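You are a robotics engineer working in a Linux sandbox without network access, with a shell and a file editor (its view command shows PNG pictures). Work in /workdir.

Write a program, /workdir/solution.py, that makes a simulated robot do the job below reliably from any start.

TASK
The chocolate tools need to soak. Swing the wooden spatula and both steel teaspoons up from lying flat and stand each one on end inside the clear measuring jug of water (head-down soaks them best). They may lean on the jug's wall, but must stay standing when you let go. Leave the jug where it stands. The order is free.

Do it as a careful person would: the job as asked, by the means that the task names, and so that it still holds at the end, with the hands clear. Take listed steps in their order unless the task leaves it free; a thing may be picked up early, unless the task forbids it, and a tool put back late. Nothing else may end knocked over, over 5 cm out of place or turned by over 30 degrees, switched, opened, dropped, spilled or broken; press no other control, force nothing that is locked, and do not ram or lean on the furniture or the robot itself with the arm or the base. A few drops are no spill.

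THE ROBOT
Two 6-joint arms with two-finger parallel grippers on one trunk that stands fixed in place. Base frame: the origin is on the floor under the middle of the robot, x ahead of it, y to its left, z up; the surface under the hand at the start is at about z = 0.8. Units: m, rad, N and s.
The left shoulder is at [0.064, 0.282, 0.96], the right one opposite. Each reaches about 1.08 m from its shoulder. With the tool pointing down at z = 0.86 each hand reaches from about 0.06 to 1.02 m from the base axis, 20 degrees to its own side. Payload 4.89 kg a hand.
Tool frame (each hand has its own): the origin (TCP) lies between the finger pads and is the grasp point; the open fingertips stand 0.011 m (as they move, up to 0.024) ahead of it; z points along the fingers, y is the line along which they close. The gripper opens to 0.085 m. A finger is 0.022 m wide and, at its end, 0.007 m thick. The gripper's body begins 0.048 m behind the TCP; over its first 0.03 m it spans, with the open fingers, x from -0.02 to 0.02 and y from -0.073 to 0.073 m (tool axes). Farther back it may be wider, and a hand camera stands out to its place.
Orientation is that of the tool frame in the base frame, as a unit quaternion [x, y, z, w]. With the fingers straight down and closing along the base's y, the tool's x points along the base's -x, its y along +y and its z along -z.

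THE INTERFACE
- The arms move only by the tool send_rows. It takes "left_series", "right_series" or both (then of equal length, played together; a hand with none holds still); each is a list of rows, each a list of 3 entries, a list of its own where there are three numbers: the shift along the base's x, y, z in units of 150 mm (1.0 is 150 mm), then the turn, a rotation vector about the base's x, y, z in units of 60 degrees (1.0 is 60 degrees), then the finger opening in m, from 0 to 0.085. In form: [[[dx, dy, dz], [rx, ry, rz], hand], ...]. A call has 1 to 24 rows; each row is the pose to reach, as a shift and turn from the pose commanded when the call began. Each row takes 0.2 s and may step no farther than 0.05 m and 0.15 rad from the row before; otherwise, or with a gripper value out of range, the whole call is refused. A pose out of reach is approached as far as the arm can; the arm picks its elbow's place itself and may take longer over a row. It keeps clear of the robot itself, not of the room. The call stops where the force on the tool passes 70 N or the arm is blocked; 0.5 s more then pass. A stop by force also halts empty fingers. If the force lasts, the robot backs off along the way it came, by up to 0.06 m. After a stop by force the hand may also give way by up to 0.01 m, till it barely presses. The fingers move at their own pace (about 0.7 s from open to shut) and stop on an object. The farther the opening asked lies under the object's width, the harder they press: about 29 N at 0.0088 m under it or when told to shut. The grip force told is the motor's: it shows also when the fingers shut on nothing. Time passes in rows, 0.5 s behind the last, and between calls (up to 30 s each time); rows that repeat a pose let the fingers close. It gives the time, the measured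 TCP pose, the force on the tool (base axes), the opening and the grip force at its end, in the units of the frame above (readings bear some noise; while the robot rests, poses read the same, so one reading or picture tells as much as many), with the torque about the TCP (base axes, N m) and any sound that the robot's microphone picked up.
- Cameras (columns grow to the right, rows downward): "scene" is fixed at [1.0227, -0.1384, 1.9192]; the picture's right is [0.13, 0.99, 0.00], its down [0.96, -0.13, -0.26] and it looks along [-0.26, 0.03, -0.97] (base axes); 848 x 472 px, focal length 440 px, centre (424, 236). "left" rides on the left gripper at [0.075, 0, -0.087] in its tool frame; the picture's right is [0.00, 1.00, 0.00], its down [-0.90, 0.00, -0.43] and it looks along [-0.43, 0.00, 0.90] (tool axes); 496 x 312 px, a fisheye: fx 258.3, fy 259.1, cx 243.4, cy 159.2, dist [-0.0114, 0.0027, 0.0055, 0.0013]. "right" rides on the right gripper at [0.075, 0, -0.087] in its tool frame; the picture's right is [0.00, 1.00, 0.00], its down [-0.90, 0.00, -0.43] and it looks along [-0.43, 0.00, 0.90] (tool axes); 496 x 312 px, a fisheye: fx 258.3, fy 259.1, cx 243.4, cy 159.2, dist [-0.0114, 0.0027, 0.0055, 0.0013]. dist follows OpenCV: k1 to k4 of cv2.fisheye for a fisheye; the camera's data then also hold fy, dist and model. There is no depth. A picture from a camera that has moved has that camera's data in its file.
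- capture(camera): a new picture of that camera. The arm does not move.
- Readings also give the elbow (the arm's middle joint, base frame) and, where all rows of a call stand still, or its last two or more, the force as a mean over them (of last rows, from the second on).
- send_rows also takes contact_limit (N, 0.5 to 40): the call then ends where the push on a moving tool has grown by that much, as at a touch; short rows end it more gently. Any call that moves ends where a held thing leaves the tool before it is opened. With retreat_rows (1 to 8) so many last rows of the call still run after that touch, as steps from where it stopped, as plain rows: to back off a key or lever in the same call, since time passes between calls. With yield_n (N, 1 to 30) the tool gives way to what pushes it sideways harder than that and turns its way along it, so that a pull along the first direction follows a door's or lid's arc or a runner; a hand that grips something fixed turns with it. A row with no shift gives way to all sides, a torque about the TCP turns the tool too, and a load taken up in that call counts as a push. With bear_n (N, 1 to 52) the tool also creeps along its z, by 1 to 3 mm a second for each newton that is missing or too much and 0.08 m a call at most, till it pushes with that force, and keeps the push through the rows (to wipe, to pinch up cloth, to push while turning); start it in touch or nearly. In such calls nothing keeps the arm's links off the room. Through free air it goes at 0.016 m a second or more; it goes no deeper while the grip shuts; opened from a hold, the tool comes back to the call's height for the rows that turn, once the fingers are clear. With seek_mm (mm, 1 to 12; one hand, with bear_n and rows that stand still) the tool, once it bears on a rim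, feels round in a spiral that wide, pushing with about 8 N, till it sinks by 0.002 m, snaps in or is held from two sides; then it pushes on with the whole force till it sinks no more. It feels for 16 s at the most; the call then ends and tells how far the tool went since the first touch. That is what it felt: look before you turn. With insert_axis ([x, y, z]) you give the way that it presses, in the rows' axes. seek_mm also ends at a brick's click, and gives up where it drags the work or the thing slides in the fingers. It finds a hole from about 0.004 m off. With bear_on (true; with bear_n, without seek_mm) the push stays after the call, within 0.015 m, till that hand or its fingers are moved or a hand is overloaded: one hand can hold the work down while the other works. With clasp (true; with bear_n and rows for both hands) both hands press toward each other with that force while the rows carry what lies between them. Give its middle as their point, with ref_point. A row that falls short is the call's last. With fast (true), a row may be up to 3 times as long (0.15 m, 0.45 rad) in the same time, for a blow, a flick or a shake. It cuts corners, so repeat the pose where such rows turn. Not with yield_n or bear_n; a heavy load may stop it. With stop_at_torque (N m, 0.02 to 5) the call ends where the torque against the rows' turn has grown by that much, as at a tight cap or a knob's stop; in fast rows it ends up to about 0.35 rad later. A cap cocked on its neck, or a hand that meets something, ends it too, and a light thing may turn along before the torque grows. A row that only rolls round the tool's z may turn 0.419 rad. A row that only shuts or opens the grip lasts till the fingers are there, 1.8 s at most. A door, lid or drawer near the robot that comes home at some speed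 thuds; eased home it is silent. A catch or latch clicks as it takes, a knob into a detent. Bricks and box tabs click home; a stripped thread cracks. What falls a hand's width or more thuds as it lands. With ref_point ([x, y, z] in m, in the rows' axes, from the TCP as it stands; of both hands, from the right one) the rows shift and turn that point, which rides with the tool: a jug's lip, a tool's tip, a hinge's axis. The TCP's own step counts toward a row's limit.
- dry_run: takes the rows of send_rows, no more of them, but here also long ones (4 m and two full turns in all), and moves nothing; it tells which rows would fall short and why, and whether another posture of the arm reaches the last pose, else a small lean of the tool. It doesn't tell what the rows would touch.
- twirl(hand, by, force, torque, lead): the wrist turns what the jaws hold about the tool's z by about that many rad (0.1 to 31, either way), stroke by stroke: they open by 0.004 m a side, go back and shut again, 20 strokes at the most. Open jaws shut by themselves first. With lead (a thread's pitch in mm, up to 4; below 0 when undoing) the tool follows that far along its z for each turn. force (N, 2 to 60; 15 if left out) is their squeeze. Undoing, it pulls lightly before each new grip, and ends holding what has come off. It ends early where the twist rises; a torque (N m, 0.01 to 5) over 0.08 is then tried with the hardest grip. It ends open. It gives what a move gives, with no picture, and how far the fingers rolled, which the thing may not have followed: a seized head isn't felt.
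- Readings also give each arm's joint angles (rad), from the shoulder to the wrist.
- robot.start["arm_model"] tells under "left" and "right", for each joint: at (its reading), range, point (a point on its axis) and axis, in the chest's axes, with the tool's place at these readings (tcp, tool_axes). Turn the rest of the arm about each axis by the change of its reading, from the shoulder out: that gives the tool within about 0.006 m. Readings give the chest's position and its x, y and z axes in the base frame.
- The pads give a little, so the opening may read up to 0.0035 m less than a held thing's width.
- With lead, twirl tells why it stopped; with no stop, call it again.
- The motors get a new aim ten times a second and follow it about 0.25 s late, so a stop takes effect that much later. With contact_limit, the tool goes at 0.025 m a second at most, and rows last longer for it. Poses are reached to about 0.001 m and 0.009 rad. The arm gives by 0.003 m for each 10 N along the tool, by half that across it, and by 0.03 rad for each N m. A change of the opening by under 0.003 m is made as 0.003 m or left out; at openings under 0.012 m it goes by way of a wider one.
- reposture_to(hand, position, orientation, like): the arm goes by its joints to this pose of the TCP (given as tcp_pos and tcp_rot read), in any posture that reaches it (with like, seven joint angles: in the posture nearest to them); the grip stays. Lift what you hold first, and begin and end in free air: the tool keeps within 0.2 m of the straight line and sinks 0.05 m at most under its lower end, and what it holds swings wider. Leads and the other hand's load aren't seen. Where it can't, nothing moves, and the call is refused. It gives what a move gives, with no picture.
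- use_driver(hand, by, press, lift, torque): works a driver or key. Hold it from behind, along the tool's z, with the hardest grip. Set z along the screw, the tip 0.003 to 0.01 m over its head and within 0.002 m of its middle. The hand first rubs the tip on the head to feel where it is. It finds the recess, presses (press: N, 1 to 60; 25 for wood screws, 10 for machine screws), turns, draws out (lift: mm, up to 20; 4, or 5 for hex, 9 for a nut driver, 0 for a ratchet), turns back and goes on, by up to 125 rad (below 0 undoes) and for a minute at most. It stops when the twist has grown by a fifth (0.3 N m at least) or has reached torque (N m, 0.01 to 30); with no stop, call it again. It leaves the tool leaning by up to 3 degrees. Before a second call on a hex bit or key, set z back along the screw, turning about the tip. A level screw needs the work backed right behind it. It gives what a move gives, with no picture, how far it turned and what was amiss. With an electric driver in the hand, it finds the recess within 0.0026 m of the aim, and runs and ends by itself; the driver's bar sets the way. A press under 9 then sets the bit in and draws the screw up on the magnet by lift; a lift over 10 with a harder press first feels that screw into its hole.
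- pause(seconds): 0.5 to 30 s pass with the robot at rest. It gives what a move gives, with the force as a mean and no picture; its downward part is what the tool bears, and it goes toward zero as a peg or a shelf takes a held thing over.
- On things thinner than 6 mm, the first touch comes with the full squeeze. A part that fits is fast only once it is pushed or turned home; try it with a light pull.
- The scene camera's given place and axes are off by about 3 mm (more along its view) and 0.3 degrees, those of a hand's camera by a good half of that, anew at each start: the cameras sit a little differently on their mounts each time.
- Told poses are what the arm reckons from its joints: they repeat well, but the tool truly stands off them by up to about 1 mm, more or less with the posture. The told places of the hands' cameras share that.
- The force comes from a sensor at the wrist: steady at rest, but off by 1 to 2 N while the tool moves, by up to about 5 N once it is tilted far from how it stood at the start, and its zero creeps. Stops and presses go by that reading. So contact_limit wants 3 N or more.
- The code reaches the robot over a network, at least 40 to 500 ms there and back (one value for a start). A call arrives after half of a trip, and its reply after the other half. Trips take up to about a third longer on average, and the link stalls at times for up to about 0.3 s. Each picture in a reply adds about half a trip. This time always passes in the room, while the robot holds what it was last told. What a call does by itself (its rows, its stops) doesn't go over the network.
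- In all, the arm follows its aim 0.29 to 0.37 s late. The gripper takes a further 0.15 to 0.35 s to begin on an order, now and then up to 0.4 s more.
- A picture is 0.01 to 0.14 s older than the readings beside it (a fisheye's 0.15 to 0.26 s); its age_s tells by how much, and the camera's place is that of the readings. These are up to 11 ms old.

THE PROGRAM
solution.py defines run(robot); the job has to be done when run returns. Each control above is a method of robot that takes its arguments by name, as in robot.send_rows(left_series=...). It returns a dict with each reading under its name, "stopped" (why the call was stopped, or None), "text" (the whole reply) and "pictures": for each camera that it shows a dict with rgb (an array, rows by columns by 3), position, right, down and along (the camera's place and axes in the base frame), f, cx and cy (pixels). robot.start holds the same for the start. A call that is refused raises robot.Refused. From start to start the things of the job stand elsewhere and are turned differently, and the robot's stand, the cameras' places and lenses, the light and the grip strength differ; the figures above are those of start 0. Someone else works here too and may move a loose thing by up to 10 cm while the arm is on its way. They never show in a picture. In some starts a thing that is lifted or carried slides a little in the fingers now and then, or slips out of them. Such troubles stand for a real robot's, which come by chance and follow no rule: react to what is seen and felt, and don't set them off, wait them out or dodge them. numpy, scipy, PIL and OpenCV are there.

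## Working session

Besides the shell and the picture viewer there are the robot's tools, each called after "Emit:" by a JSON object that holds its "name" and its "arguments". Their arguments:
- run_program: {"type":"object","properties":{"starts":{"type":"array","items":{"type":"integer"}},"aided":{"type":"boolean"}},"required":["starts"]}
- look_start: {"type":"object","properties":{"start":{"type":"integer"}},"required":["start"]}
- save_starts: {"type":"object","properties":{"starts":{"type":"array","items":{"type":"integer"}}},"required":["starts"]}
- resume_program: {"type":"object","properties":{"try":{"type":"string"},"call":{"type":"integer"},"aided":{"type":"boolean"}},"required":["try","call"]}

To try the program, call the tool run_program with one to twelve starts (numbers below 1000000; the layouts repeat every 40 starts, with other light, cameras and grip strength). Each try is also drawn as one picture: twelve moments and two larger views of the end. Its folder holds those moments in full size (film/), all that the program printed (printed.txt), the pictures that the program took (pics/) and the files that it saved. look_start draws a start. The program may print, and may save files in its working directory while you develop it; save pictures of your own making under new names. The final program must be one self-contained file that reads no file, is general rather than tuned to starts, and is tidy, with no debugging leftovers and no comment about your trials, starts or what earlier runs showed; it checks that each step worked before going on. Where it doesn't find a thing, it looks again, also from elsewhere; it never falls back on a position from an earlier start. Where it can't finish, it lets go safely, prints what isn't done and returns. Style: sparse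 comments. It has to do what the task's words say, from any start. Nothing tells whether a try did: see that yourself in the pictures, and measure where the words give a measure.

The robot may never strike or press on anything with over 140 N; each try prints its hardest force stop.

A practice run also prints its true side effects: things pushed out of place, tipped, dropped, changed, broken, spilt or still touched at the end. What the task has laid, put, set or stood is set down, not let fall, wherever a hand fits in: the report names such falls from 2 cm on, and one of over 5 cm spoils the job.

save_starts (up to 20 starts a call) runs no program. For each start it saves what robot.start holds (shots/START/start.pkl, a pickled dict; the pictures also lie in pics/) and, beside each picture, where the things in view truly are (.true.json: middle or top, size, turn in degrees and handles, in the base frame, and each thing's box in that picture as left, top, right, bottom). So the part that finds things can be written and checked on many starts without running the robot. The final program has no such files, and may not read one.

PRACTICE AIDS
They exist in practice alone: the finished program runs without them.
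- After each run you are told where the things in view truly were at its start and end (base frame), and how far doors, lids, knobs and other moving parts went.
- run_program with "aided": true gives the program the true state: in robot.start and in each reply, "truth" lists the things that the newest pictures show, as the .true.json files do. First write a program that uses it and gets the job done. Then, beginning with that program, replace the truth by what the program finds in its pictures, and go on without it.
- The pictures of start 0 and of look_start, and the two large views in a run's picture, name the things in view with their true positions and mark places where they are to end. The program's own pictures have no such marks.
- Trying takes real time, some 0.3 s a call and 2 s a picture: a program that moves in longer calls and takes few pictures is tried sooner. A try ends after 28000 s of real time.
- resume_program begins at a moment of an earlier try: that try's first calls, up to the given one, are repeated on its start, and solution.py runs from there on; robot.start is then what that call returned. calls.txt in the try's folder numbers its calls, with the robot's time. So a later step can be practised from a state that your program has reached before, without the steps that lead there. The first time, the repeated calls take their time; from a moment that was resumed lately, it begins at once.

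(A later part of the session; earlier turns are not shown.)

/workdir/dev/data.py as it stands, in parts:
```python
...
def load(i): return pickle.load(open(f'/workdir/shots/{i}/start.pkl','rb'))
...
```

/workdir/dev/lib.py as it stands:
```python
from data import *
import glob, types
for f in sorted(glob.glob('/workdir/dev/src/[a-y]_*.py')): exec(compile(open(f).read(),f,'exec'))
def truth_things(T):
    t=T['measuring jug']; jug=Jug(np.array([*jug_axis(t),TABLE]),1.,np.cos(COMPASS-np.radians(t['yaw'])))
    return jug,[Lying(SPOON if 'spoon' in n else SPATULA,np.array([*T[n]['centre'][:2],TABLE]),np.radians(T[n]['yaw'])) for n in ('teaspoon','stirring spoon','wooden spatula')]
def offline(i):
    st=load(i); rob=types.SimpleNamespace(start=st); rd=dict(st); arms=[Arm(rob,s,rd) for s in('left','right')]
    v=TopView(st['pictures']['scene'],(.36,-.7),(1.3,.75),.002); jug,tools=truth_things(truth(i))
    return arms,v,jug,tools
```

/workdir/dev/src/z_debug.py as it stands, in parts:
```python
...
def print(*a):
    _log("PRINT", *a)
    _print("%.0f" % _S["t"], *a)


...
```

Emit:
{"name": "run_program", "arguments": {"starts": [1,2,3,4,5,6,7,8], "aided": true}}

```text
start 1: the program ran to its end; ended at 331 s after 161 calls; force stops 0; side effects: none; picture: runs/011_start1/film.png
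truly, at the start (base frame, m): stirring spoon middle [1.082, 0.175, 0.807], turned -124.0 degrees; measuring jug middle [0.775, 0.019, 0.872], turned -139.0 degrees; teaspoon middle [0.942, -0.148, 0.807], turned 146.0 degrees; wooden spatula middle [0.746, 0.299, 0.806], turned -23.0 degrees
truly, at the end (base frame, m): stirring spoon middle [0.786, 0.032, 0.855], turned -98.0 degrees; measuring jug middle [0.775, 0.019, 0.872], turned -139.0 degrees; teaspoon middle [0.817, 0.047, 0.868], turned -111.0 degrees; wooden spatula middle [0.746, 0.06, 0.949], turned -34.0 degrees
83 Trying again: the left hand did not arrive (stopped in row 3 (left hand): the held thing left the tool; the commanded pose is now the measured one)
206 Trying again: the left hand did not arrive (stopped in row 3 (left hand): the held thing left the tool; the commanded pose is now the measured one)
330 The spatula and both teaspoons stand in the jug.

start 2: the program ran to its end; ended at 475 s after 205 calls; force stops 0; side effects: none; picture: runs/011_start2/film.png
truly, at the start (base frame, m): stirring spoon middle [0.971, 0.15, 0.807], turned -63.0 degrees; measuring jug middle [0.692, -0.068, 0.872], turned 45.0 degrees; teaspoon middle [1.016, -0.16, 0.807], turned -73.0 degrees; wooden spatula middle [0.749, 0.212, 0.806], turned 27.0 degrees
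truly, at the end (base frame, m): stirring spoon middle [0.71, -0.085, 0.863], turned -110.0 degrees; measuring jug middle [0.692, -0.068, 0.872], turned 45.0 degrees; teaspoon middle [0.682, -0.07, 0.854], turned -28.0 degrees; wooden spatula middle [0.648, -0.056, 0.932], turned -46.0 degrees
truly, parts that move: ink pad lid turns from 0 (shut) to 178 (open) degrees: 178 at the start, 178 to 178 on the way, 178 at the end
84 Trying again: the right hand did not arrive (stopped in row 3 (right hand): the held thing left the tool; the commanded pose is now the measured one)
355 Trying again: the spatula does not get down to the jug's floor
405 Trying again: the left hand did not arrive (stopped in row 3 (left hand): the held thing left the tool; the commanded pose is now the measured one)
474 The spatula and both teaspoons stand in the jug.

start 3: the program ran to its end; ended at 338 s after 160 calls; force stops 0; side effects: none; picture: runs/011_start3/film.png
truly, at the start (base frame, m): stirring spoon middle [0.85, 0.317, 0.807], turned -54.0 degrees; measuring jug middle [0.746, -0.274, 0.872], turned 82.0 degrees; teaspoon middle [1.05, -0.157, 0.807], turned -33.0 degrees; wooden spatula middle [0.622, 0.422, 0.806], turned -86.0 degrees
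truly, at the end (base frame, m): stirring spoon middle [0.78, -0.29, 0.872], turned 166.0 degrees; measuring jug middle [0.746, -0.274, 0.872], turned 82.0 degrees; teaspoon middle [0.731, -0.255, 0.872], turned -53.0 degrees; wooden spatula middle [0.723, -0.34, 0.947], turned 67.0 degrees
truly, parts that move: ink pad lid turns from 0 (shut) to 178 (open) degrees: 178 at the start, 178 to 178 on the way, 178 at the end
232 Trying again: the fingers did not meet the table
338 The spatula and both teaspoons stand in the jug.

start 4: the program ran to its end; ended at 420 s after 172 calls; force stops 0; side effects: none; picture: runs/011_start4/film.png
truly, at the start (base frame, m): stirring spoon middle [0.835, 0.155, 0.807], turned -39.0 degrees; measuring jug middle [0.689, -0.153, 0.872], turned -140.0 degrees; teaspoon middle [0.994, -0.214, 0.807], turned 32.0 degrees; wooden spatula middle [0.667, 0.146, 0.806], turned -75.0 degrees
truly, at the end (base frame, m): stirring spoon middle [0.691, -0.154, 0.855], turned -21.0 degrees; measuring jug middle [0.689, -0.154, 0.872], turned -140.0 degrees; teaspoon middle [0.725, -0.114, 0.87], turned -166.0 degrees; wooden spatula middle [0.7, -0.195, 0.952], turned 89.0 degrees
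38 Trying again: the right hand did not arrive (stopped in row 3 (right hand): the held thing left the tool; the commanded pose is now the measured one)
74 Trying again: the left hand did not arrive (stopped in row 3 (left hand): the held thing left the tool; the commanded pose is now the measured one)
110 Trying again: the left hand did not arrive (stopped in row 3 (left hand): the held thing left the tool; the commanded pose is now the measured one)
146 Trying again: the right hand did not arrive (stopped in row 3 (right hand): the held thing left the tool; the commanded pose is now the measured one)
317 Trying again: the left hand did not arrive (stopped in row 3 (left hand): the held thing left the tool; the commanded pose is now the measured one)
419 The spatula and both teaspoons stand in the jug.

start 5: the program ran to its end; ended at 307 s after 128 calls; force stops 0; side effects: none; picture: runs/011_start5/film.png
truly, at the start (base frame, m): stirring spoon middle [0.979, 0.176, 0.807], turned -165.0 degrees; measuring jug middle [0.816, -0.284, 0.872], turned -74.0 degrees; teaspoon middle [0.964, -0.135, 0.807], turned 165.0 degrees; wooden spatula middle [0.679, 0.247, 0.806], turned 93.0 degrees
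truly, at the end (base frame, m): stirring spoon middle [0.847, -0.268, 0.872], turned 156.0 degrees; measuring jug middle [0.816, -0.284, 0.872], turned -74.0 degrees; teaspoon middle [0.795, -0.235, 0.872], turned -48.0 degrees; wooden spatula middle [0.788, -0.313, 0.941], turned 66.0 degrees
306 The spatula and both teaspoons stand in the jug.

start 6: the program ran to its end; ended at 251 s after 96 calls; force stops 0; side effects: none; picture: runs/011_start6/film.png
truly, at the start (base frame, m): stirring spoon middle [0.991, 0.155, 0.807], turned -40.0 degrees; measuring jug middle [0.623, -0.173, 0.872], turned 141.0 degrees; teaspoon middle [1.029, -0.149, 0.807], turned 13.0 degrees; wooden spatula middle [0.569, 0.102, 0.806], turned -90.0 degrees
truly, at the end (base frame, m): stirring spoon middle [0.621, -0.181, 0.856], turned -70.0 degrees; measuring jug middle [0.623, -0.173, 0.872], turned 141.0 degrees; teaspoon middle [0.671, -0.194, 0.866], turned 115.0 degrees; wooden spatula middle [0.588, -0.181, 0.938], turned 1.0 degrees
250 The spatula and both teaspoons stand in the jug.

start 7: the program ran to its end; ended at 279 s after 127 calls; force stops 0; side effects: none; picture: runs/011_start7/film.png
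truly, at the start (base frame, m): stirring spoon middle [0.932, 0.118, 0.807], turned 15.0 degrees; measuring jug middle [0.732, -0.101, 0.872], turned 89.0 degrees; teaspoon middle [0.902, -0.216, 0.807], turned -12.0 degrees; wooden spatula middle [0.676, 0.17, 0.806], turned -54.0 degrees
truly, at the end (base frame, m): stirring spoon middle [0.732, -0.077, 0.872], turned -85.0 degrees; measuring jug middle [0.732, -0.101, 0.872], turned 89.0 degrees; teaspoon middle [0.762, -0.134, 0.872], turned 142.0 degrees; wooden spatula middle [0.69, -0.14, 0.943], turned 33.0 degrees
279 The spatula and both teaspoons stand in the jug.

start 8: the program ran to its end; ended at 378 s after 169 calls; force stops 0; side effects: none; picture: runs/011_start8/film.png
truly, at the start (base frame, m): stirring spoon middle [1.059, 0.123, 0.807], turned 32.0 degrees; measuring jug middle [0.717, -0.144, 0.872], turned -18.0 degrees; teaspoon middle [1.055, -0.235, 0.807], turned 170.0 degrees; wooden spatula middle [0.812, 0.171, 0.806], turned -109.0 degrees
truly, at the end (base frame, m): stirring spoon middle [0.732, -0.154, 0.871], turned -167.0 degrees; measuring jug middle [0.717, -0.144, 0.872], turned -18.0 degrees; teaspoon middle [0.706, -0.102, 0.872], turned -90.0 degrees; wooden spatula middle [0.659, -0.166, 0.948], turned 33.0 degrees
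104 Trying again: the right hand did not arrive (stopped in row 3 (right hand): the held thing left the tool; the commanded pose is now the measured one)
141 Trying again: the right hand did not arrive (stopped in row 3 (right hand): the held thing left the tool; the commanded pose is now the measured one)
210 Trying again: the right hand did not arrive (stopped in row 3 (right hand): the held thing left the tool; the commanded pose is now the measured one)
246 Trying again: the right hand did not arrive (stopped in row 3 (right hand): the held thing left the tool; the commanded pose is now the measured one)
378 The spatula and both teaspoons stand in the jug.
```

View /workdir/runs/011_start2/film.png

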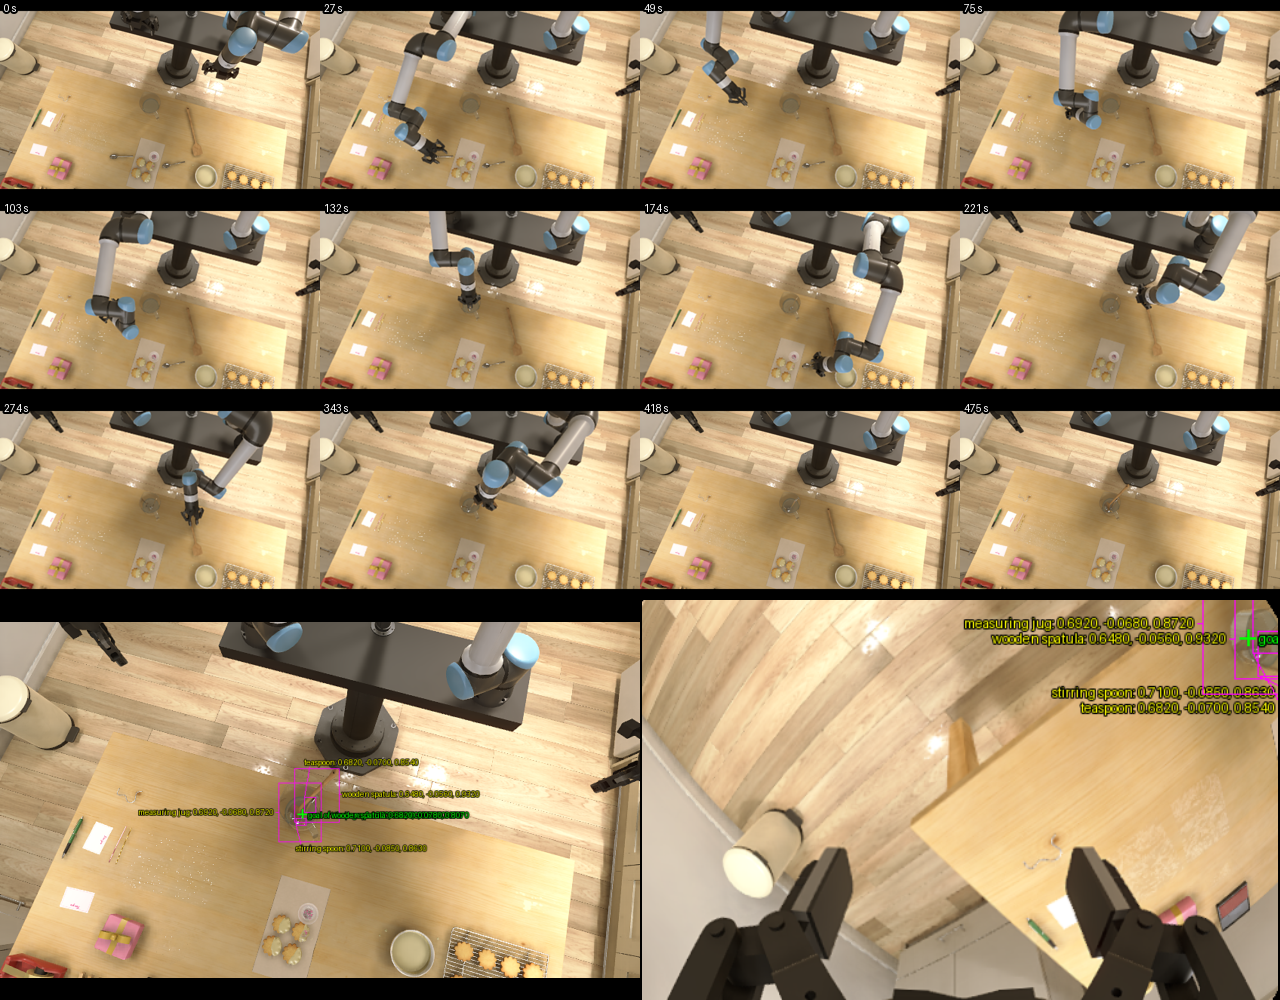

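```bash
cd /workdir && cat > dev/story.py <<'E'
import sys,glob,re
for r in sys.argv[1:]:
  for d in sorted(glob.glob(f'/workdir/runs/{r}*')):
    print('=====',d)
    for l in open(d+'/log.txt'):
        l=l.rstrip()
        if ' PLAN ' in l or 'PRINT' in l or ' WATER ' in l or 'LOOK_IN' in l: print(l[:150])
        elif 'rows' in l and (re.search(r'pinch . 1 .* gap 0\.0(0|1[0-4])',l) or 'left the tool' in l or '/lower' in l): print(re.sub(r' F \[.*?\]','',l)[:110])
        elif 'PIC' in l and ('put_in' in l or ' scene  ' in l):
            p=l.split(); print(' '.join(p[:3]),p[4][-18:],' '.join('%s(%s y%s t%s %s)'%m for m in re.findall(r'([LRW])\[(.*?)\] y(\S+) t(\S+) z\[(.*?)\]',l) if float(m[4].split(',')[1])>.83))
E
python dev/story.py 011_start1 011_start2 011_start4
```

```text
===== /workdir/runs/011_start1
  10.3 PLAN [pick(left u-0.030 tilt48 rev1 skew-50 c2.29), teaspoon(0.784 0.440 y260 s1.00)] 1.5s
  42.9   rows pick_up/pinch l 1 [1.091, 0.1992, 0.8302] gap 0.0029
  57.6 PLAN [pick(left u-0.033 tilt56 rev0 skew0 c0.00), None] 0.0s
  66.4 PLAN [pick(left u-0.033 tilt56 rev0 skew0 c0.00), None] 0.0s
  80.8   rows pick_up/pinch l 1 [0.7933, 0.4827, 0.823] gap 0.0075
  83.4   rows pick_up/pinch l 3 [0.7939, 0.4832, 0.9226] gap 0.0 stopped in row 3 (left hand): the held thing 
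  83.4 PRINT Trying again: the left hand did not arrive (stopped in row 3 (left hand): the held thing left the tool; the commanded pose is now the mea
  89.4 PLAN [pick(right u-0.012 tilt-15 rev0 skew10 c0.31), teaspoon(0.784 -0.200 y120 s1.00)] 1.6s
 114.2   rows pick_up/pinch r 1 [0.9553, -0.155, 0.8262] gap 0.0072
 127.9 PLAN [pick(right u-0.033 tilt56 rev0 skew0 c0.00), None] 0.0s
 132.3 PLAN [pick(right u-0.033 tilt56 rev0 skew0 c0.00), None] 0.0s
 146.9   rows pick_up/pinch r 1 [0.8033, -0.2422, 0.8225] gap 0.0081
155.2 PIC 10 put_in/look_at_jug R(0.778, -0.055, 1.052 y-155 t68 0.983, 1.121)
 163.7   rows put_in/lower r 8 [0.8028, 0.0348, 0.942] gap 0.0075
 168.6   rows put_in/lower r 24 [0.8026, 0.0353, 0.9196] gap 0.0029 TOUCH
169.7 PIC 11 put_in/lower R(0.814, 0.034, 0.872 y-115 t101 0.801, 0.944)
 169.7 WATER 0.677 0.0s
178.3 PIC 12 let_go/look_at_jug R(0.817, 0.048, 0.868 y-111 t111 0.8, 0.937)
 184.0 PLAN [pick(left u-0.033 tilt56 rev0 skew0 c0.00), None] 0.0s
 203.3   rows pick_up/pinch l 1 [0.7755, 0.5101, 0.823] gap 0.0075
 206.1   rows pick_up/pinch l 3 [0.7746, 0.5113, 0.9226] gap 0.0 stopped in row 3 (left hand): the held thing 
 206.1 PRINT Trying again: the left hand did not arrive (stopped in row 3 (left hand): the held thing left the tool; the commanded pose is now the mea
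 212.0 PLAN [pick(left u-0.033 tilt56 rev0 skew0 c0.00), None] 0.0s
 232.6   rows pick_up/pinch l 1 [0.749, 0.5501, 0.8229] gap 0.0088
243.8 PIC 17 put_in/look_at_jug L(0.712, 0.073, 1.049 y80 t107 0.98, 1.118) R(0.817, 0.048, 0.868 y-111 t111 0.8, 0.937)
 252.4   rows put_in/lower l 8 [0.7843, 0.0142, 0.9415] gap 0.0085
 257.1   rows put_in/lower l 23 [0.7841, 0.015, 0.9182] gap 0.0085 TOUCH
258.2 PIC 18 put_in/lower L(0.782, 0.001, 0.874 y-94 t89 0.804, 0.944) R(0.817, 0.047, 0.868 y-111 t111 0.8, 0.937)
 258.2 WATER 0.536 0.0s
266.9 PIC 19 let_go/look_at_jug L(0.786, 0.032, 0.855 y-98 t48 0.798, 0.913) R(0.817, 0.047, 0.868 y-111 t111 0.8, 0.937)
 273.9 PLAN [pick(left u-0.035 tilt50 rev0 skew0 c0.00), None] 0.0s
 294.3   rows pick_up/pinch l 1 [0.7037, 0.3179, 0.824] gap 0.012
305.9 PIC 22 put_in/look_at_jug L(0.786, 0.032, 0.855 y-98 t48 0.798, 0.913) R(0.817, 0.047, 0.868 y-111 t111 0.8, 0.937) W(0.809, 0.117, 1.107 y139 t59 0.977, 1.237)
 315.3   rows put_in/lower l 8 [0.732, 0.0748, 1.0139] gap 0.012
 319.8   rows put_in/lower l 24 [0.7323, 0.0748, 0.9937] gap 0.012 TOUCH
320.9 PIC 23 put_in/lower L(0.786, 0.032, 0.855 y-98 t48 0.798, 0.913) R(0.817, 0.047, 0.868 y-111 t111 0.8, 0.937) W(0.752, 0.058, 0.951 y-37 t99 0.803, 1.099)
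 320.9 WATER 0.508 0.0s
326.5 PIC 24 put_in/let_go L(0.786, 0.032, 0.855 y-98 t48 0.798, 0.913) R(0.817, 0.047, 0.868 y-111 t111 0.8, 0.937) W(0.746, 0.06, 0.949 y-34 t102 0.802, 1.097)
 330.3 PRINT The spatula and both teaspoons stand in the jug.
330.3 PIC 25 L[0.786, L(0.786, 0.032, 0.855 y-98 t48 0.798, 0.913) R(0.817, 0.047, 0.868 y-111 t111 0.8, 0.937) W(0.746, 0.06, 0.949 y-34 t102 0.802, 1.097)
===== /workdir/runs/011_start2
   9.3 PLAN [pick(right u-0.012 tilt48 rev1 skew-40 c1.13), teaspoon(0.738 -0.360 y240 s1.00)] 4.6s
  41.3   rows pick_up/pinch r 1 [1.0124, -0.1591, 0.8245] gap 0.0031
  56.9 PLAN [pick(right u-0.033 tilt56 rev0 skew0 c0.00), None] 0.0s
  66.1 PLAN [pick(right u-0.033 tilt51 rev0 skew-10 c0.07), None] 0.0s
  81.4   rows pick_up/pinch r 1 [0.7534, -0.3211, 0.8235] gap 0.0081
  84.5   rows pick_up/pinch r 3 [0.7533, -0.3201, 0.924] gap 0.0 stopped in row 3 (right hand): the held thing
  84.5 PRINT Trying again: the right hand did not arrive (stopped in row 3 (right hand): the held thing left the tool; the commanded pose is now the m
  92.4 PLAN [pick(right u-0.033 tilt56 rev0 skew-10 c0.07), None] 0.0s
 115.0   rows pick_up/pinch r 1 [0.7592, -0.3117, 0.8225] gap 0.0029
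122.6 PIC 8 put_in/look_at_jug R(0.674, -0.168, 1.054 y-138 t100 0.984, 1.123)
 131.7   rows put_in/lower r 8 [0.6963, -0.0724, 0.9416] gap 0.0029
 136.7   rows put_in/lower r 23 [0.6967, -0.0722, 0.9186] gap 0.0029 TOUCH
137.9 PIC 9 put_in/lower R(0.707, -0.073, 0.873 y-100 t100 0.802, 0.944)
 137.9 WATER 0.647 0.0s
147.0 PIC 10 let_go/look_at_jug R(0.671, -0.064, 0.864 y-33 t111 0.798, 0.931)
 152.5 PLAN [pick(left u-0.003 tilt-25 rev1 skew0 c0.20), teaspoon(0.736 0.360 y280 s1.00)] 1.1s
 176.9   rows pick_up/pinch l 1 [0.968, 0.1519, 0.8268] gap 0.0065
 192.6 PLAN [pick(left u-0.033 tilt56 rev0 skew0 c0.00), None] 0.1s
 212.7   rows pick_up/pinch l 1 [0.7314, 0.4054, 0.8228] gap 0.0081
225.0 PIC 14 put_in/look_at_jug L(0.606, -0.032, 1.055 y80 t68 0.987, 1.122) R(0.671, -0.064, 0.864 y-33 t111 0.798, 0.931)
 234.0   rows put_in/lower l 8 [0.678, -0.0938, 0.942] gap 0.0081
 239.3   rows put_in/lower l 24 [0.6777, -0.094, 0.9172] gap 0.0081 TOUCH
240.5 PIC 15 put_in/lower L(0.675, -0.107, 0.874 y85 t87 0.803, 0.944) R(0.671, -0.064, 0.864 y-33 t111 0.798, 0.931)
 240.5 WATER 0.376 0.0s
250.1 PIC 16 let_go/look_at_jug L(0.674, -0.115, 0.872 y80 t80 0.802, 0.943) R(0.671, -0.064, 0.864 y-33 t111 0.798, 0.931)
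 257.2 PLAN [pick(left u-0.035 tilt50 rev0 skew0 c0.00), None] 0.1s
 282.1   rows pick_up/pinch l 1 [0.7071, 0.1923, 0.824] gap 0.012
291.4 PIC 19 put_in/look_at_jug L(0.674, -0.115, 0.872 y80 t80 0.802, 0.943) R(0.671, -0.064, 0.864 y-33 t111 0.798, 0.931) W(0.704, 0.007, 1.106 y140 t62 0.971, 1.241)
 301.4   rows put_in/lower l 8 [0.6265, -0.0363, 1.0162] gap 0.0117 TOUCH
308.6 PIC 20 put_in/look_at_jug L(0.683, -0.117, 0.873 y106 t81 0.802, 0.943) R(0.682, -0.07, 0.854 y-34 t138 0.801, 0.906) W(0.633, -0.007, 1.104 y-170 t70 0.961, 1.247)
 317.9   rows put_in/lower l 8 [0.6146, -0.0936, 1.0373] gap 0.0117 TOUCH
326.2 PIC 21 put_in/look_at_jug L(0.699, -0.11, 0.871 y170 t86 0.8, 0.943) R(0.678, -0.077, 0.853 y-24 t139 0.801, 0.905) W(0.602, -0.038, 1.102 y89 t68 0.961, 1.244)
 335.9   rows put_in/lower l 8 [0.6811, -0.009, 1.0258] gap 0.0117 TOUCH
343.1 PIC 22 put_in/look_at_jug L(0.699, -0.11, 0.871 y169 t86 0.8, 0.943) R(0.681, -0.072, 0.854 y-29 t138 0.801, 0.906) W(0.694, 0.017, 1.103 y140 t66 0.964, 1.243)
 352.0   rows put_in/lower l 8 [0.7041, -0.1009, 1.0365] gap 0.0117 TOUCH
 354.6 PRINT Trying again: the spatula does not get down to the jug's floor
 378.9 PLAN [pick(left u-0.035 tilt50 rev0 skew0 c0.00), None] 0.0s
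 403.6   rows pick_up/pinch l 1 [0.7126, 0.1991, 0.824] gap 0.012
 405.0   rows pick_up/pinch l 3 [0.7126, 0.1992, 0.8541] gap 0.0 stopped in row 3 (left hand): the held thing 
 405.0 PRINT Trying again: the left hand did not arrive (stopped in row 3 (left hand): the held thing left the tool; the commanded pose is now the mea
 417.5 PLAN [pick(left u-0.035 tilt50 rev0 skew0 c0.00), None] 0.0s
 442.1   rows pick_up/pinch l 1 [0.7111, 0.1994, 0.8239] gap 0.012
451.3 PIC 27 put_in/look_at_jug L(0.713, -0.099, 0.869 y-131 t88 0.799, 0.938) R(0.68, -0.071, 0.854 y-29 t137 0.801, 0.908) W(0.704, 0.004, 1.107 y140 t65 0.968, 1.246)
 461.2   rows put_in/lower l 8 [0.6263, -0.0362, 1.0149] gap 0.0117
 462.5   rows put_in/lower l 24 [0.6258, -0.0359, 1.0147] gap 0.0117 TOUCH
463.7 PIC 28 put_in/lower L(0.713, -0.098, 0.868 y-129 t89 0.799, 0.938) R(0.681, -0.071, 0.854 y-29 t138 0.801, 0.906) W(0.651, -0.055, 0.975 y-40 t109 0.832, 1.119)
 463.7 WATER 0.248 0.0s
469.8 PIC 29 put_in/let_go L(0.71, -0.085, 0.863 y-110 t119 0.799, 0.928) R(0.682, -0.07, 0.854 y-28 t137 0.801, 0.908) W(0.648, -0.056, 0.932 y-46 t118 0.796, 1.067)
 474.2 PRINT The spatula and both teaspoons stand in the jug.
474.2 PIC 30 L[0.71, L(0.71, -0.085, 0.863 y-110 t119 0.799, 0.928) R(0.682, -0.07, 0.854 y-28 t137 0.801, 0.908) W(0.648, -0.056, 0.932 y-46 t118 0.796, 1.067)
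===== /workdir/runs/011_start4
   9.1 PLAN [pick(right u-0.033 tilt56 rev0 skew0 c0.02), None] 0.0s
  36.2   rows pick_up/pinch r 1 [0.9546, -0.2387, 0.8231] gap 0.008
  37.7   rows pick_up/pinch r 3 [0.9544, -0.2388, 0.8528] gap 0.0 stopped in row 3 (right hand): the held thin
  37.7 PRINT Trying again: the right hand did not arrive (stopped in row 3 (right hand): the held thing left the tool; the commanded pose is now the m
  47.5 PLAN [pick(left u-0.033 tilt56 rev0 skew0 c0.00), None] 0.0s
  72.4   rows pick_up/pinch l 1 [0.7988, 0.1847, 0.8224] gap 0.008
  73.9   rows pick_up/pinch l 3 [0.7994, 0.1844, 0.8521] gap 0.0 stopped in row 3 (left hand): the held thing 
  73.9 PRINT Trying again: the left hand did not arrive (stopped in row 3 (left hand): the held thing left the tool; the commanded pose is now the mea
  83.5 PLAN [pick(left u-0.033 tilt56 rev0 skew0 c0.00), None] 0.0s
 108.0   rows pick_up/pinch l 1 [0.7966, 0.1855, 0.8225] gap 0.008
 109.8   rows pick_up/pinch l 3 [0.7967, 0.1855, 0.8523] gap 0.0 stopped in row 3 (left hand): the held thing 
 109.8 PRINT Trying again: the left hand did not arrive (stopped in row 3 (left hand): the held thing left the tool; the commanded pose is now the mea
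 119.3 PLAN [pick(right u-0.033 tilt56 rev0 skew0 c0.02), None] 0.0s
 143.4   rows pick_up/pinch r 1 [0.954, -0.24, 0.8227] gap 0.008
 146.5   rows pick_up/pinch r 3 [0.9532, -0.2406, 0.9221] gap 0.0 stopped in row 3 (right hand): the held thin
 146.5 PRINT Trying again: the right hand did not arrive (stopped in row 3 (right hand): the held thing left the tool; the commanded pose is now the m
 154.6 PLAN [pick(left u-0.033 tilt56 rev0 skew0 c0.00), None] 0.0s
 179.7   rows pick_up/pinch l 1 [0.7958, 0.1923, 0.8223] gap 0.008
191.8 PIC 12 put_in/look_at_jug L(0.712, -0.057, 1.049 y127 t98 0.979, 1.119)
 201.2   rows put_in/lower l 8 [0.7149, -0.153, 0.9416] gap 0.0028
 205.7   rows put_in/lower l 23 [0.7154, -0.1534, 0.9218] gap 0.0028 TOUCH
207.0 PIC 13 put_in/lower L(0.729, -0.157, 0.873 y86 t99 0.802, 0.944)
 207.0 WATER 0.604 0.0s
216.8 PIC 14 let_go/look_at_jug L(0.688, -0.143, 0.863 y-1 t97 0.797, 0.928)
 223.6 PLAN [pick(right u-0.033 tilt56 rev0 skew0 c0.02), None] 0.0s
 247.7   rows pick_up/pinch r 1 [0.9309, -0.2527, 0.823] gap 0.008
261.6 PIC 17 put_in/look_at_jug L(0.688, -0.143, 0.863 y-1 t97 0.797, 0.928) R(0.778, -0.178, 1.053 y-89 t67 0.986, 1.12)
 270.9   rows put_in/lower r 8 [0.7013, -0.1271, 0.9423] gap 0.008
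 275.8   rows put_in/lower r 24 [0.701, -0.1269, 0.9197] gap 0.008 TOUCH
277.1 PIC 18 put_in/lower L(0.688, -0.143, 0.863 y-1 t97 0.797, 0.928) R(0.701, -0.115, 0.873 y-90 t86 0.803, 0.944)
 277.1 WATER 0.618 0.0s
286.7 PIC 19 let_go/look_at_jug L(0.688, -0.143, 0.863 y-1 t97 0.797, 0.928) R(0.701, -0.107, 0.872 y-91 t80 0.802, 0.942)
 293.7 PLAN [pick(left u-0.035 tilt50 rev0 skew0 c0.00), None] 0.0s
 315.4   rows pick_up/pinch l 1 [0.6569, 0.1921, 0.8237] gap 0.012
 317.0   rows pick_up/pinch l 3 [0.6571, 0.1922, 0.8536] gap 0.0 stopped in row 3 (left hand): the held thing 
 317.0 PRINT Trying again: the left hand did not arrive (stopped in row 3 (left hand): the held thing left the tool; the commanded pose is now the mea
 325.6 PLAN [pick(left u-0.035 tilt50 rev0 skew0 c0.00), None] 0.0s
 346.8   rows pick_up/pinch l 1 [0.6595, 0.1941, 0.8239] gap 0.012
355.4 PIC 24 put_in/look_at_jug L(0.688, -0.143, 0.863 y-1 t97 0.797, 0.928) R(0.701, -0.107, 0.872 y-91 t80 0.802, 0.942) W(0.628, -0.094, 1.108 y-150 t58 0.978, 1.238)
 365.5   rows put_in/lower l 8 [0.6409, -0.1796, 1.021] gap 0.0116 TOUCH
373.1 PIC 25 put_in/look_at_jug L(0.69, -0.155, 0.855 y-21 t136 0.801, 0.909) R(0.701, -0.107, 0.872 y-91 t80 0.802, 0.942) W(0.691, -0.057, 1.108 y159 t63 0.972, 1.244)
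 383.0   rows put_in/lower l 8 [0.6338, -0.1206, 1.0267] gap 0.0116 TOUCH
391.0 PIC 26 put_in/look_at_jug L(0.69, -0.155, 0.855 y-21 t136 0.802, 0.909) R(0.725, -0.114, 0.87 y-166 t86 0.799, 0.941) W(0.618, -0.109, 1.106 y90 t68 0.965, 1.247)
 400.5   rows put_in/lower l 8 [0.6986, -0.1748, 1.0198] gap 0.0116
 405.2   rows put_in/lower l 24 [0.6984, -0.1757, 0.9994] gap 0.0116 TOUCH
406.5 PIC 27 put_in/lower L(0.691, -0.154, 0.855 y-21 t136 0.802, 0.909) R(0.725, -0.114, 0.87 y-166 t85 0.799, 0.941) W(0.699, -0.188, 0.952 y82 t87 0.804, 1.101)
 406.5 WATER 0.262 0.0s
413.4 PIC 28 put_in/let_go L(0.691, -0.154, 0.855 y-21 t136 0.801, 0.909) R(0.725, -0.114, 0.87 y-166 t85 0.799, 0.941) W(0.7, -0.195, 0.952 y89 t84 0.803, 1.1)
 419.2 PRINT The spatula and both teaspoons stand in the jug.
419.2 PIC 29 L[0.691, L(0.691, -0.154, 0.855 y-21 t136 0.801, 0.909) R(0.725, -0.114, 0.87 y-166 t85 0.799, 0.941) W(0.7, -0.195, 0.952 y89 t84 0.803, 1.1)
```

```bash
cd /workdir && python dev/story.py 011_start3 011_start5 011_start6 011_start7 011_start8 | grep -v "PLAN.*None\|WATER"; cat dev/inhand.py; python - <<'E'
import pickle
d=pickle.load(open('/workdir/runs/011_start2/c009.pkl','rb')); print(d['truth']['R']); print(d['truth']['W'])
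d=pickle.load(open('/workdir/runs/011_start2/c010.pkl','rb')); print(d['truth']['R'])
E
python -c "import mujoco" ; python -c "import pybullet"
```

```text
===== /workdir/runs/011_start3
   8.3 PLAN [pick(left u-0.003 tilt0 rev1 skew0 c0.04), teaspoon(0.728 0.200 y340 s1.00)] 2.0s
  33.9   rows pick_up/pinch l 1 [0.8473, 0.3203, 0.8244] gap 0.0069
  71.8   rows pick_up/pinch r 1 [0.6879, 0.2185, 0.8223] gap 0.0081
82.7 PIC 5 put_in/look_at_jug L(0.707, -0.209, 1.052 y175 t65 0.986, 1.119)
  91.4   rows put_in/lower r 8 [0.7607, -0.2897, 0.9424] gap 0.0081
  96.2   rows put_in/lower r 24 [0.7606, -0.2897, 0.9199] gap 0.0081 TOUCH
97.3 PIC 6 put_in/lower L(0.772, -0.289, 0.873 y162 t84 0.803, 0.944)
105.5 PIC 7 let_go/look_at_jug L(0.78, -0.29, 0.872 y167 t78 0.801, 0.942)
 109.8 PLAN [pick(right u-0.030 tilt-25 rev1 skew40 c2.18), teaspoon(0.728 -0.080 y0 s1.00)] 1.6s
 139.1   rows pick_up/pinch r 1 [1.0229, -0.1427, 0.8267] gap 0.0027
 177.1   rows pick_up/pinch r 1 [0.6846, -0.0783, 0.8225] gap 0.0081
184.5 PIC 12 put_in/look_at_jug L(0.78, -0.29, 0.872 y167 t78 0.801, 0.942) R(0.829, -0.281, 1.053 y-57 t67 0.984, 1.121)
 193.2   rows put_in/lower r 8 [0.7399, -0.2719, 0.9423] gap 0.0075
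 197.9   rows put_in/lower r 24 [0.74, -0.2718, 0.9199] gap 0.0075 TOUCH
199.0 PIC 13 put_in/lower L(0.78, -0.29, 0.872 y167 t78 0.801, 0.942) R(0.735, -0.262, 0.873 y-42 t85 0.802, 0.944)
207.8 PIC 14 let_go/look_at_jug L(0.78, -0.29, 0.872 y167 t78 0.801, 0.942) R(0.731, -0.255, 0.872 y-54 t79 0.801, 0.943)
 216.0 PLAN [pick(left u0.030 tilt0 rev0 skew10 c0.12), spatula(0.728 0.360 y80 s1.00)] 0.8s
 232.2 PRINT Trying again: the fingers did not meet the table
 238.2 PLAN [pick(left u0.030 tilt0 rev1 skew0 c0.00), spatula(0.728 0.320 y60 s1.00)] 0.6s
 259.6   rows pick_up/pinch l 1 [0.6565, 0.4636, 0.8243] gap 0.0111
 301.0   rows pick_up/pinch r 1 [0.7033, 0.2846, 0.8239] gap 0.012
312.4 PIC 20 put_in/look_at_jug L(0.78, -0.29, 0.872 y167 t78 0.801, 0.942) R(0.731, -0.255, 0.872 y-54 t79 0.801, 0.943) W(0.798, -0.36, 1.109 y-122 t58 0.979, 1.238)
 321.9   rows put_in/lower r 8 [0.7115, -0.3518, 1.0135] gap 0.012
 326.4   rows put_in/lower r 23 [0.7118, -0.3519, 0.9926] gap 0.012 TOUCH
327.5 PIC 21 put_in/lower L(0.78, -0.29, 0.872 y167 t78 0.801, 0.942) R(0.731, -0.255, 0.872 y-54 t79 0.801, 0.943) W(0.724, -0.33, 0.951 y62 t99 0.803, 1.099)
333.1 PIC 22 put_in/let_go L(0.78, -0.29, 0.872 y166 t78 0.801, 0.942) R(0.731, -0.255, 0.872 y-53 t79 0.801, 0.943) W(0.723, -0.34, 0.947 y67 t106 0.801, 1.093)
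 337.6 PRINT The spatula and both teaspoons stand in the jug.
337.6 PIC 23 L[0.78, L(0.78, -0.29, 0.872 y166 t78 0.801, 0.942) R(0.731, -0.255, 0.872 y-53 t79 0.801, 0.943) W(0.723, -0.34, 0.947 y67 t106 0.801, 1.093)
===== /workdir/runs/011_start5
  10.3 PLAN [pick(left u0.003 tilt-25 rev0 skew0 c0.17), teaspoon(0.778 0.200 y60 s1.00)] 1.0s
  38.6   rows pick_up/pinch l 1 [0.974, 0.1721, 0.8277] gap 0.0065
  84.4   rows pick_up/pinch r 1 [0.7508, 0.1569, 0.8215] gap 0.0085
94.4 PIC 5 put_in/look_at_jug L(0.773, -0.187, 1.05 y178 t65 0.984, 1.117)
 103.9   rows put_in/lower r 8 [0.8287, -0.266, 0.9409] gap 0.0085
 108.5   rows put_in/lower r 23 [0.8279, -0.2663, 0.9219] gap 0.0085 TOUCH
109.8 PIC 6 put_in/lower L(0.839, -0.266, 0.873 y170 t84 0.803, 0.944)
119.6 PIC 7 let_go/look_at_jug L(0.847, -0.268, 0.872 y168 t77 0.801, 0.942)
 125.1 PLAN [pick(right u0.003 tilt-15 rev0 skew10 c1.57), teaspoon(0.778 -0.080 y40 s1.00)] 1.5s
 149.8   rows pick_up/pinch r 1 [0.963, -0.1328, 0.8253] gap 0.0068
 192.7   rows pick_up/pinch r 1 [0.7352, -0.1058, 0.8218] gap 0.0085
208.0 PIC 12 put_in/look_at_jug L(0.847, -0.268, 0.872 y168 t77 0.801, 0.942) R(0.76, -0.34, 1.05 y-55 t65 0.983, 1.118)
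 217.5   rows put_in/lower r 8 [0.7999, -0.2548, 0.9414] gap 0.0085
 222.0   rows put_in/lower r 23 [0.8003, -0.2541, 0.9221] gap 0.0079 TOUCH
223.4 PIC 13 put_in/lower L(0.847, -0.268, 0.872 y168 t77 0.801, 0.942) R(0.797, -0.244, 0.873 y-35 t85 0.802, 0.944)
234.0 PIC 14 let_go/look_at_jug L(0.847, -0.268, 0.872 y168 t77 0.801, 0.942) R(0.793, -0.237, 0.872 y-50 t78 0.801, 0.942)
 266.1   rows pick_up/pinch r 1 [0.6782, 0.1965, 0.8228] gap 0.0121
277.8 PIC 17 put_in/look_at_jug L(0.847, -0.268, 0.872 y168 t77 0.801, 0.942) R(0.793, -0.237, 0.872 y-50 t78 0.801, 0.942) W(0.72, -0.263, 1.105 y-121 t59 0.975, 1.236)
 288.1   rows put_in/lower r 8 [0.7746, -0.3279, 1.0146] gap 0.0121
 292.5   rows put_in/lower r 24 [0.7737, -0.3286, 0.9958] gap 0.0121 TOUCH
293.8 PIC 18 put_in/lower L(0.847, -0.269, 0.872 y162 t77 0.801, 0.942) R(0.793, -0.237, 0.872 y-51 t78 0.801, 0.942) W(0.787, -0.306, 0.951 y60 t100 0.803, 1.098)
301.2 PIC 19 put_in/let_go L(0.847, -0.268, 0.872 y156 t78 0.801, 0.942) R(0.795, -0.235, 0.872 y-48 t79 0.801, 0.942) W(0.788, -0.313, 0.941 y66 t112 0.799, 1.083)
 306.2 PRINT The spatula and both teaspoons stand in the jug.
306.2 PIC 20 L[0.847, L(0.847, -0.268, 0.872 y156 t78 0.801, 0.942) R(0.795, -0.235, 0.872 y-48 t79 0.801, 0.942) W(0.788, -0.313, 0.941 y66 t112 0.799, 1.083)
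===== /workdir/runs/011_start6
  39.8   rows pick_up/pinch r 1 [0.9844, -0.1648, 0.8249] gap 0.0029
52.6 PIC 4 put_in/look_at_jug R(0.609, -0.262, 1.052 y172 t97 0.984, 1.119)
  62.6   rows put_in/lower r 8 [0.651, -0.176, 0.942] gap 0.0023
  67.2   rows put_in/lower r 24 [0.651, -0.1762, 0.9241] gap 0.0023 TOUCH
68.6 PIC 5 put_in/lower R(0.66, -0.172, 0.873 y142 t99 0.802, 0.944)
80.5 PIC 6 let_go/look_at_jug R(0.663, -0.196, 0.866 y115 t121 0.801, 0.93)
 113.0   rows pick_up/pinch l 1 [0.9539, 0.1826, 0.8239] gap 0.0081
128.5 PIC 9 put_in/look_at_jug L(0.574, -0.118, 1.05 y53 t97 0.983, 1.117) R(0.663, -0.196, 0.866 y115 t121 0.801, 0.93)
 138.7   rows put_in/lower l 8 [0.6261, -0.2016, 0.9396] gap 0.0023
 143.1   rows put_in/lower l 23 [0.6259, -0.2016, 0.9209] gap 0.0023 TOUCH
144.6 PIC 10 put_in/lower L(0.625, -0.214, 0.873 y26 t99 0.801, 0.944) R(0.663, -0.196, 0.865 y116 t122 0.801, 0.929)
156.0 PIC 11 let_go/look_at_jug L(0.622, -0.17, 0.864 y-64 t110 0.798, 0.931) R(0.663, -0.196, 0.865 y116 t122 0.801, 0.929)
 187.9   rows pick_up/pinch l 1 [0.5692, 0.1497, 0.8239] gap 0.012
198.9 PIC 14 put_in/look_at_jug L(0.622, -0.17, 0.864 y-64 t110 0.798, 0.931) R(0.663, -0.196, 0.865 y116 t122 0.801, 0.929) W(0.67, -0.102, 1.106 y131 t59 0.976, 1.236)
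 209.7   rows put_in/lower l 8 [0.5906, -0.1297, 1.0198] gap 0.0116 TOUCH
217.6 PIC 15 put_in/look_at_jug L(0.619, -0.186, 0.856 y-59 t136 0.801, 0.91) R(0.667, -0.196, 0.866 y119 t120 0.802, 0.93) W(0.601, -0.101, 1.103 y-179 t68 0.962, 1.245)
 228.6   rows put_in/lower l 8 [0.5665, -0.1806, 1.0143] gap 0.0116
 234.7   rows put_in/lower l 24 [0.5662, -0.1812, 0.9866] gap 0.0116 TOUCH
236.2 PIC 16 put_in/lower L(0.621, -0.181, 0.856 y-70 t130 0.798, 0.914) R(0.67, -0.194, 0.866 y116 t120 0.801, 0.931) W(0.598, -0.181, 0.944 y2 t109 0.801, 1.088)
244.0 PIC 17 put_in/let_go L(0.621, -0.181, 0.856 y-70 t130 0.798, 0.914) R(0.671, -0.194, 0.866 y115 t120 0.801, 0.932) W(0.588, -0.181, 0.938 y1 t116 0.8, 1.076)
 250.0 PRINT The spatula and both teaspoons stand in the jug.
250.0 PIC 18 L[0.621, L(0.621, -0.181, 0.856 y-70 t130 0.798, 0.914) R(0.671, -0.194, 0.866 y115 t120 0.801, 0.932) W(0.588, -0.181, 0.938 y1 t116 0.8, 1.076)
===== /workdir/runs/011_start7
   9.4 PLAN [pick(right u-0.003 tilt0 rev0 skew0 c0.04), teaspoon(0.676 -0.280 y340 s1.00)] 2.0s
  34.2   rows pick_up/pinch r 1 [0.8981, -0.2157, 0.8246] gap 0.0068
  77.0   rows pick_up/pinch l 1 [0.6328, -0.2644, 0.8226] gap 0.008
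88.0 PIC 5 put_in/look_at_jug R(0.659, -0.166, 1.052 y148 t65 0.986, 1.118)
  96.8   rows put_in/lower l 8 [0.7462, -0.1254, 0.9413] gap 0.008
 101.3   rows put_in/lower l 23 [0.746, -0.1262, 0.9212] gap 0.008 TOUCH
102.4 PIC 6 put_in/lower R(0.755, -0.132, 0.873 y151 t85 0.803, 0.943)
111.3 PIC 7 let_go/look_at_jug R(0.762, -0.135, 0.872 y152 t79 0.802, 0.942)
 117.5 PLAN [pick(left u-0.003 tilt-15 rev1 skew0 c1.63), teaspoon(0.676 -0.280 y340 s1.00)] 2.4s
 140.6   rows pick_up/pinch l 1 [0.9323, 0.1172, 0.8262] gap 0.006
 183.3   rows pick_up/pinch r 1 [0.6289, -0.2624, 0.8229] gap 0.008
191.2 PIC 11 put_in/look_at_jug L(0.652, -0.15, 1.054 y-90 t66 0.987, 1.121) R(0.762, -0.135, 0.872 y152 t79 0.802, 0.942)
 199.8   rows put_in/lower r 8 [0.7312, -0.0971, 0.9419] gap 0.0077
 205.4   rows put_in/lower r 24 [0.7304, -0.0974, 0.9147] gap 0.0077 TOUCH
206.6 PIC 12 put_in/lower L(0.731, -0.084, 0.873 y-87 t85 0.803, 0.944) R(0.762, -0.135, 0.872 y152 t78 0.802, 0.942)
215.5 PIC 13 let_go/look_at_jug L(0.731, -0.078, 0.872 y-89 t80 0.802, 0.943) R(0.762, -0.135, 0.872 y152 t78 0.802, 0.942)
 242.1   rows pick_up/pinch l 1 [0.6483, 0.2099, 0.8242] gap 0.0121
250.6 PIC 16 put_in/look_at_jug L(0.731, -0.078, 0.872 y-89 t80 0.802, 0.943) R(0.762, -0.135, 0.872 y152 t78 0.802, 0.942) W(0.657, -0.066, 1.105 y-150 t59 0.974, 1.236)
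 260.3   rows put_in/lower l 8 [0.6713, -0.1497, 1.0147] gap 0.0121
 264.5   rows put_in/lower l 24 [0.6715, -0.1499, 0.9956] gap 0.0116 TOUCH
265.8 PIC 17 put_in/lower L(0.731, -0.078, 0.872 y-90 t79 0.802, 0.942) R(0.761, -0.135, 0.872 y152 t78 0.802, 0.942) W(0.694, -0.137, 0.951 y31 t100 0.803, 1.098)
271.5 PIC 18 put_in/let_go L(0.732, -0.077, 0.872 y-85 t80 0.802, 0.943) R(0.762, -0.134, 0.872 y142 t78 0.802, 0.942) W(0.69, -0.14, 0.943 y33 t110 0.8, 1.086)
 278.8 PRINT The spatula and both teaspoons stand in the jug.
278.8 PIC 19 L[0.732, L(0.732, -0.077, 0.872 y-85 t80 0.802, 0.943) R(0.762, -0.134, 0.872 y142 t78 0.802, 0.942) W(0.69, -0.14, 0.943 y33 t110 0.8, 1.086)
===== /workdir/runs/011_start8
  37.8   rows pick_up/pinch l 1 [1.0204, 0.1051, 0.8248] gap 0.0027
47.3 PIC 4 put_in/look_at_jug L(0.707, -0.053, 1.056 y166 t99 0.99, 1.121)
  56.2   rows put_in/lower l 8 [0.7212, -0.1489, 0.9404] gap 0.0027
  61.0   rows put_in/lower l 24 [0.7207, -0.1493, 0.9183] gap 0.0027 TOUCH
62.1 PIC 5 put_in/lower L(0.726, -0.156, 0.873 y-168 t100 0.801, 0.944)
70.7 PIC 6 let_go/look_at_jug L(0.732, -0.154, 0.871 y-167 t104 0.8, 0.942)
  77.0 PLAN [pick(right u0.003 tilt-32 rev0 skew20 c0.46), teaspoon(0.749 -0.320 y40 s1.00)] 1.5s
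 102.6   rows pick_up/pinch r 1 [1.049, -0.2353, 0.8264] gap 0.0033
 104.0   rows pick_up/pinch r 3 [1.0491, -0.2354, 0.8565] gap 0.0 stopped in row 3 (right hand): the held thin
 104.0 PRINT Trying again: the right hand did not arrive (stopped in row 3 (right hand): the held thing left the tool; the commanded pose is now the m
 113.0 PLAN [pick(right u0.003 tilt-32 rev0 skew20 c0.49), teaspoon(0.749 -0.320 y40 s1.00)] 1.5s
 138.4   rows pick_up/pinch r 1 [1.0494, -0.2347, 0.8264] gap 0.0033
 141.0   rows pick_up/pinch r 3 [1.0493, -0.2345, 0.9264] gap 0.0 stopped in row 3 (right hand): the held thin
 141.0 PRINT Trying again: the right hand did not arrive (stopped in row 3 (right hand): the held thing left the tool; the commanded pose is now the m
 148.2 PLAN [pick(right u0.003 tilt40 rev1 skew10 c0.45), teaspoon(0.749 -0.360 y320 s1.00)] 1.1s
 171.4   rows pick_up/pinch r 1 [1.0447, -0.1956, 0.826] gap 0.0063
 208.2   rows pick_up/pinch r 1 [0.7141, -0.3251, 0.8227] gap 0.0081
 209.6   rows pick_up/pinch r 3 [0.714, -0.3253, 0.8524] gap 0.0 stopped in row 3 (right hand): the held thing
 209.6 PRINT Trying again: the right hand did not arrive (stopped in row 3 (right hand): the held thing left the tool; the commanded pose is now the m
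 245.0   rows pick_up/pinch r 1 [0.7118, -0.3246, 0.8232] gap 0.0084
 246.2   rows pick_up/pinch r 3 [0.7117, -0.3246, 0.8527] gap 0.0 stopped in row 3 (right hand): the held thin
 246.2 PRINT Trying again: the right hand did not arrive (stopped in row 3 (right hand): the held thing left the tool; the commanded pose is now the m
 283.1   rows pick_up/pinch r 1 [0.7131, -0.3227, 0.8229] gap 0.0081
290.7 PIC 18 put_in/look_at_jug L(0.732, -0.154, 0.871 y-167 t104 0.8, 0.942) R(0.782, -0.177, 1.05 y-93 t65 0.983, 1.116)
 299.5   rows put_in/lower r 8 [0.7061, -0.1192, 0.9422] gap 0.0081
 303.9   rows put_in/lower r 24 [0.7067, -0.1197, 0.9224] gap 0.0081 TOUCH
305.0 PIC 19 put_in/lower L(0.732, -0.154, 0.871 y-167 t104 0.8, 0.942) R(0.706, -0.108, 0.873 y-97 t85 0.803, 0.944)
314.4 PIC 20 let_go/look_at_jug L(0.732, -0.154, 0.871 y-167 t104 0.8, 0.942) R(0.706, -0.102, 0.872 y-92 t80 0.802, 0.942)
 342.4   rows pick_up/pinch l 1 [0.8298, 0.2148, 0.8247] gap 0.012
349.7 PIC 23 put_in/look_at_jug L(0.732, -0.154, 0.871 y-167 t104 0.8, 0.942) R(0.706, -0.102, 0.872 y-92 t80 0.802, 0.942) W(0.631, -0.088, 1.105 y-150 t60 0.973, 1.237)
 359.3   rows put_in/lower l 8 [0.6449, -0.1724, 1.0122] gap 0.0117
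 363.3   rows put_in/lower l 22 [0.644, -0.1727, 0.995] gap 0.0117 TOUCH
364.4 PIC 24 put_in/lower L(0.732, -0.154, 0.871 y-167 t104 0.8, 0.942) R(0.706, -0.102, 0.872 y-92 t80 0.802, 0.942) W(0.666, -0.16, 0.95 y31 t100 0.803, 1.098)
370.3 PIC 25 put_in/let_go L(0.732, -0.154, 0.871 y-167 t104 0.8, 0.942) R(0.706, -0.102, 0.872 y-90 t80 0.802, 0.942) W(0.659, -0.166, 0.948 y33 t104 0.802, 1.094)
 377.9 PRINT The spatula and both teaspoons stand in the jug.
377.9 PIC 26 L[0.732, L(0.732, -0.154, 0.871 y-167 t104 0.8, 0.942) R(0.706, -0.102, 0.872 y-90 t80 0.802, 0.942) W(0.659, -0.166, 0.948 y33 t104 0.802, 1.094)
from lib import *
import sys
for run in sys.argv[1:]:
  for r in sorted(glob.glob(f'/workdir/runs/{run}*')):
    print(r)
    for f in sorted(glob.glob(r+'/c*.pkl')):
        d=pickle.load(open(f,'rb'))
        if not d['extra'] or d['camera']=='scene': continue
        side,name,station,tilt,rev=d['extra']; rd=d['readings']
        if d['camera']!=side or rd[side+'_gripper_force']<10: continue
        p=np.array(rd[side+'_tcp_pos']); R=Rotation.from_quat(rd[side+'_tcp_rot']).as_matrix()
        g=Grip(SPOON if name=='teaspoon' else SPATULA,station,tilt,rev)
        A=R@g.axes.T; o=p-A@g.position
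        k=min((k for k in d['truth'] if k!='J'),key=lambda k:np.linalg.norm(d['truth'][k]['centre']-p)); t=d['truth'][k]
        c=(np.array(t['centre'])-o)@A-[0,0,.007 if name=='teaspoon' else .0057]
        print(f[-7:-4],k,d['tag'][-28:].ljust(28),'gap',rd[side+'_finger_gap'],'dc',(c*1000).round(0),'tilt',t['tilt'],'exp %.0f'%np.degrees(np.arccos(A[2,2])),'yaw',t['yaw'],'exp %.0f'%np.degrees(np.arctan2(A[1,0],A[0,0])),'low %.3f'%t['foot_top_z'][0],'z',p[2])
{'name': 'teaspoon', 'centre': [0.707, -0.073, 0.873], 'size': [0.14, 0.029, 0.014], 'yaw': -100.0, 'tilt': 100, 'foot_top_z': [0.802, 0.944], 'handles': [[0.708, -0.069, 0.892]]}
{'name': 'wooden spatula', 'centre': [0.749, 0.212, 0.806], 'size': [0.297, 0.057, 0.011], 'yaw': 27.0, 'tilt': 0, 'foot_top_z': [0.8, 0.811], 'handles': [[0.694, 0.184, 0.806]]}
{'name': 'teaspoon', 'centre': [0.671, -0.064, 0.864], 'size': [0.14, 0.029, 0.014], 'yaw': -33.0, 'tilt': 111, 'foot_top_z': [0.798, 0.931], 'handles': [[0.662, -0.059, 0.881]]}Traceback (most recent call last):
  File "<string>", line 1, in <module>
    import pybullet
ModuleNotFoundError: No module named 'pybullet'
```

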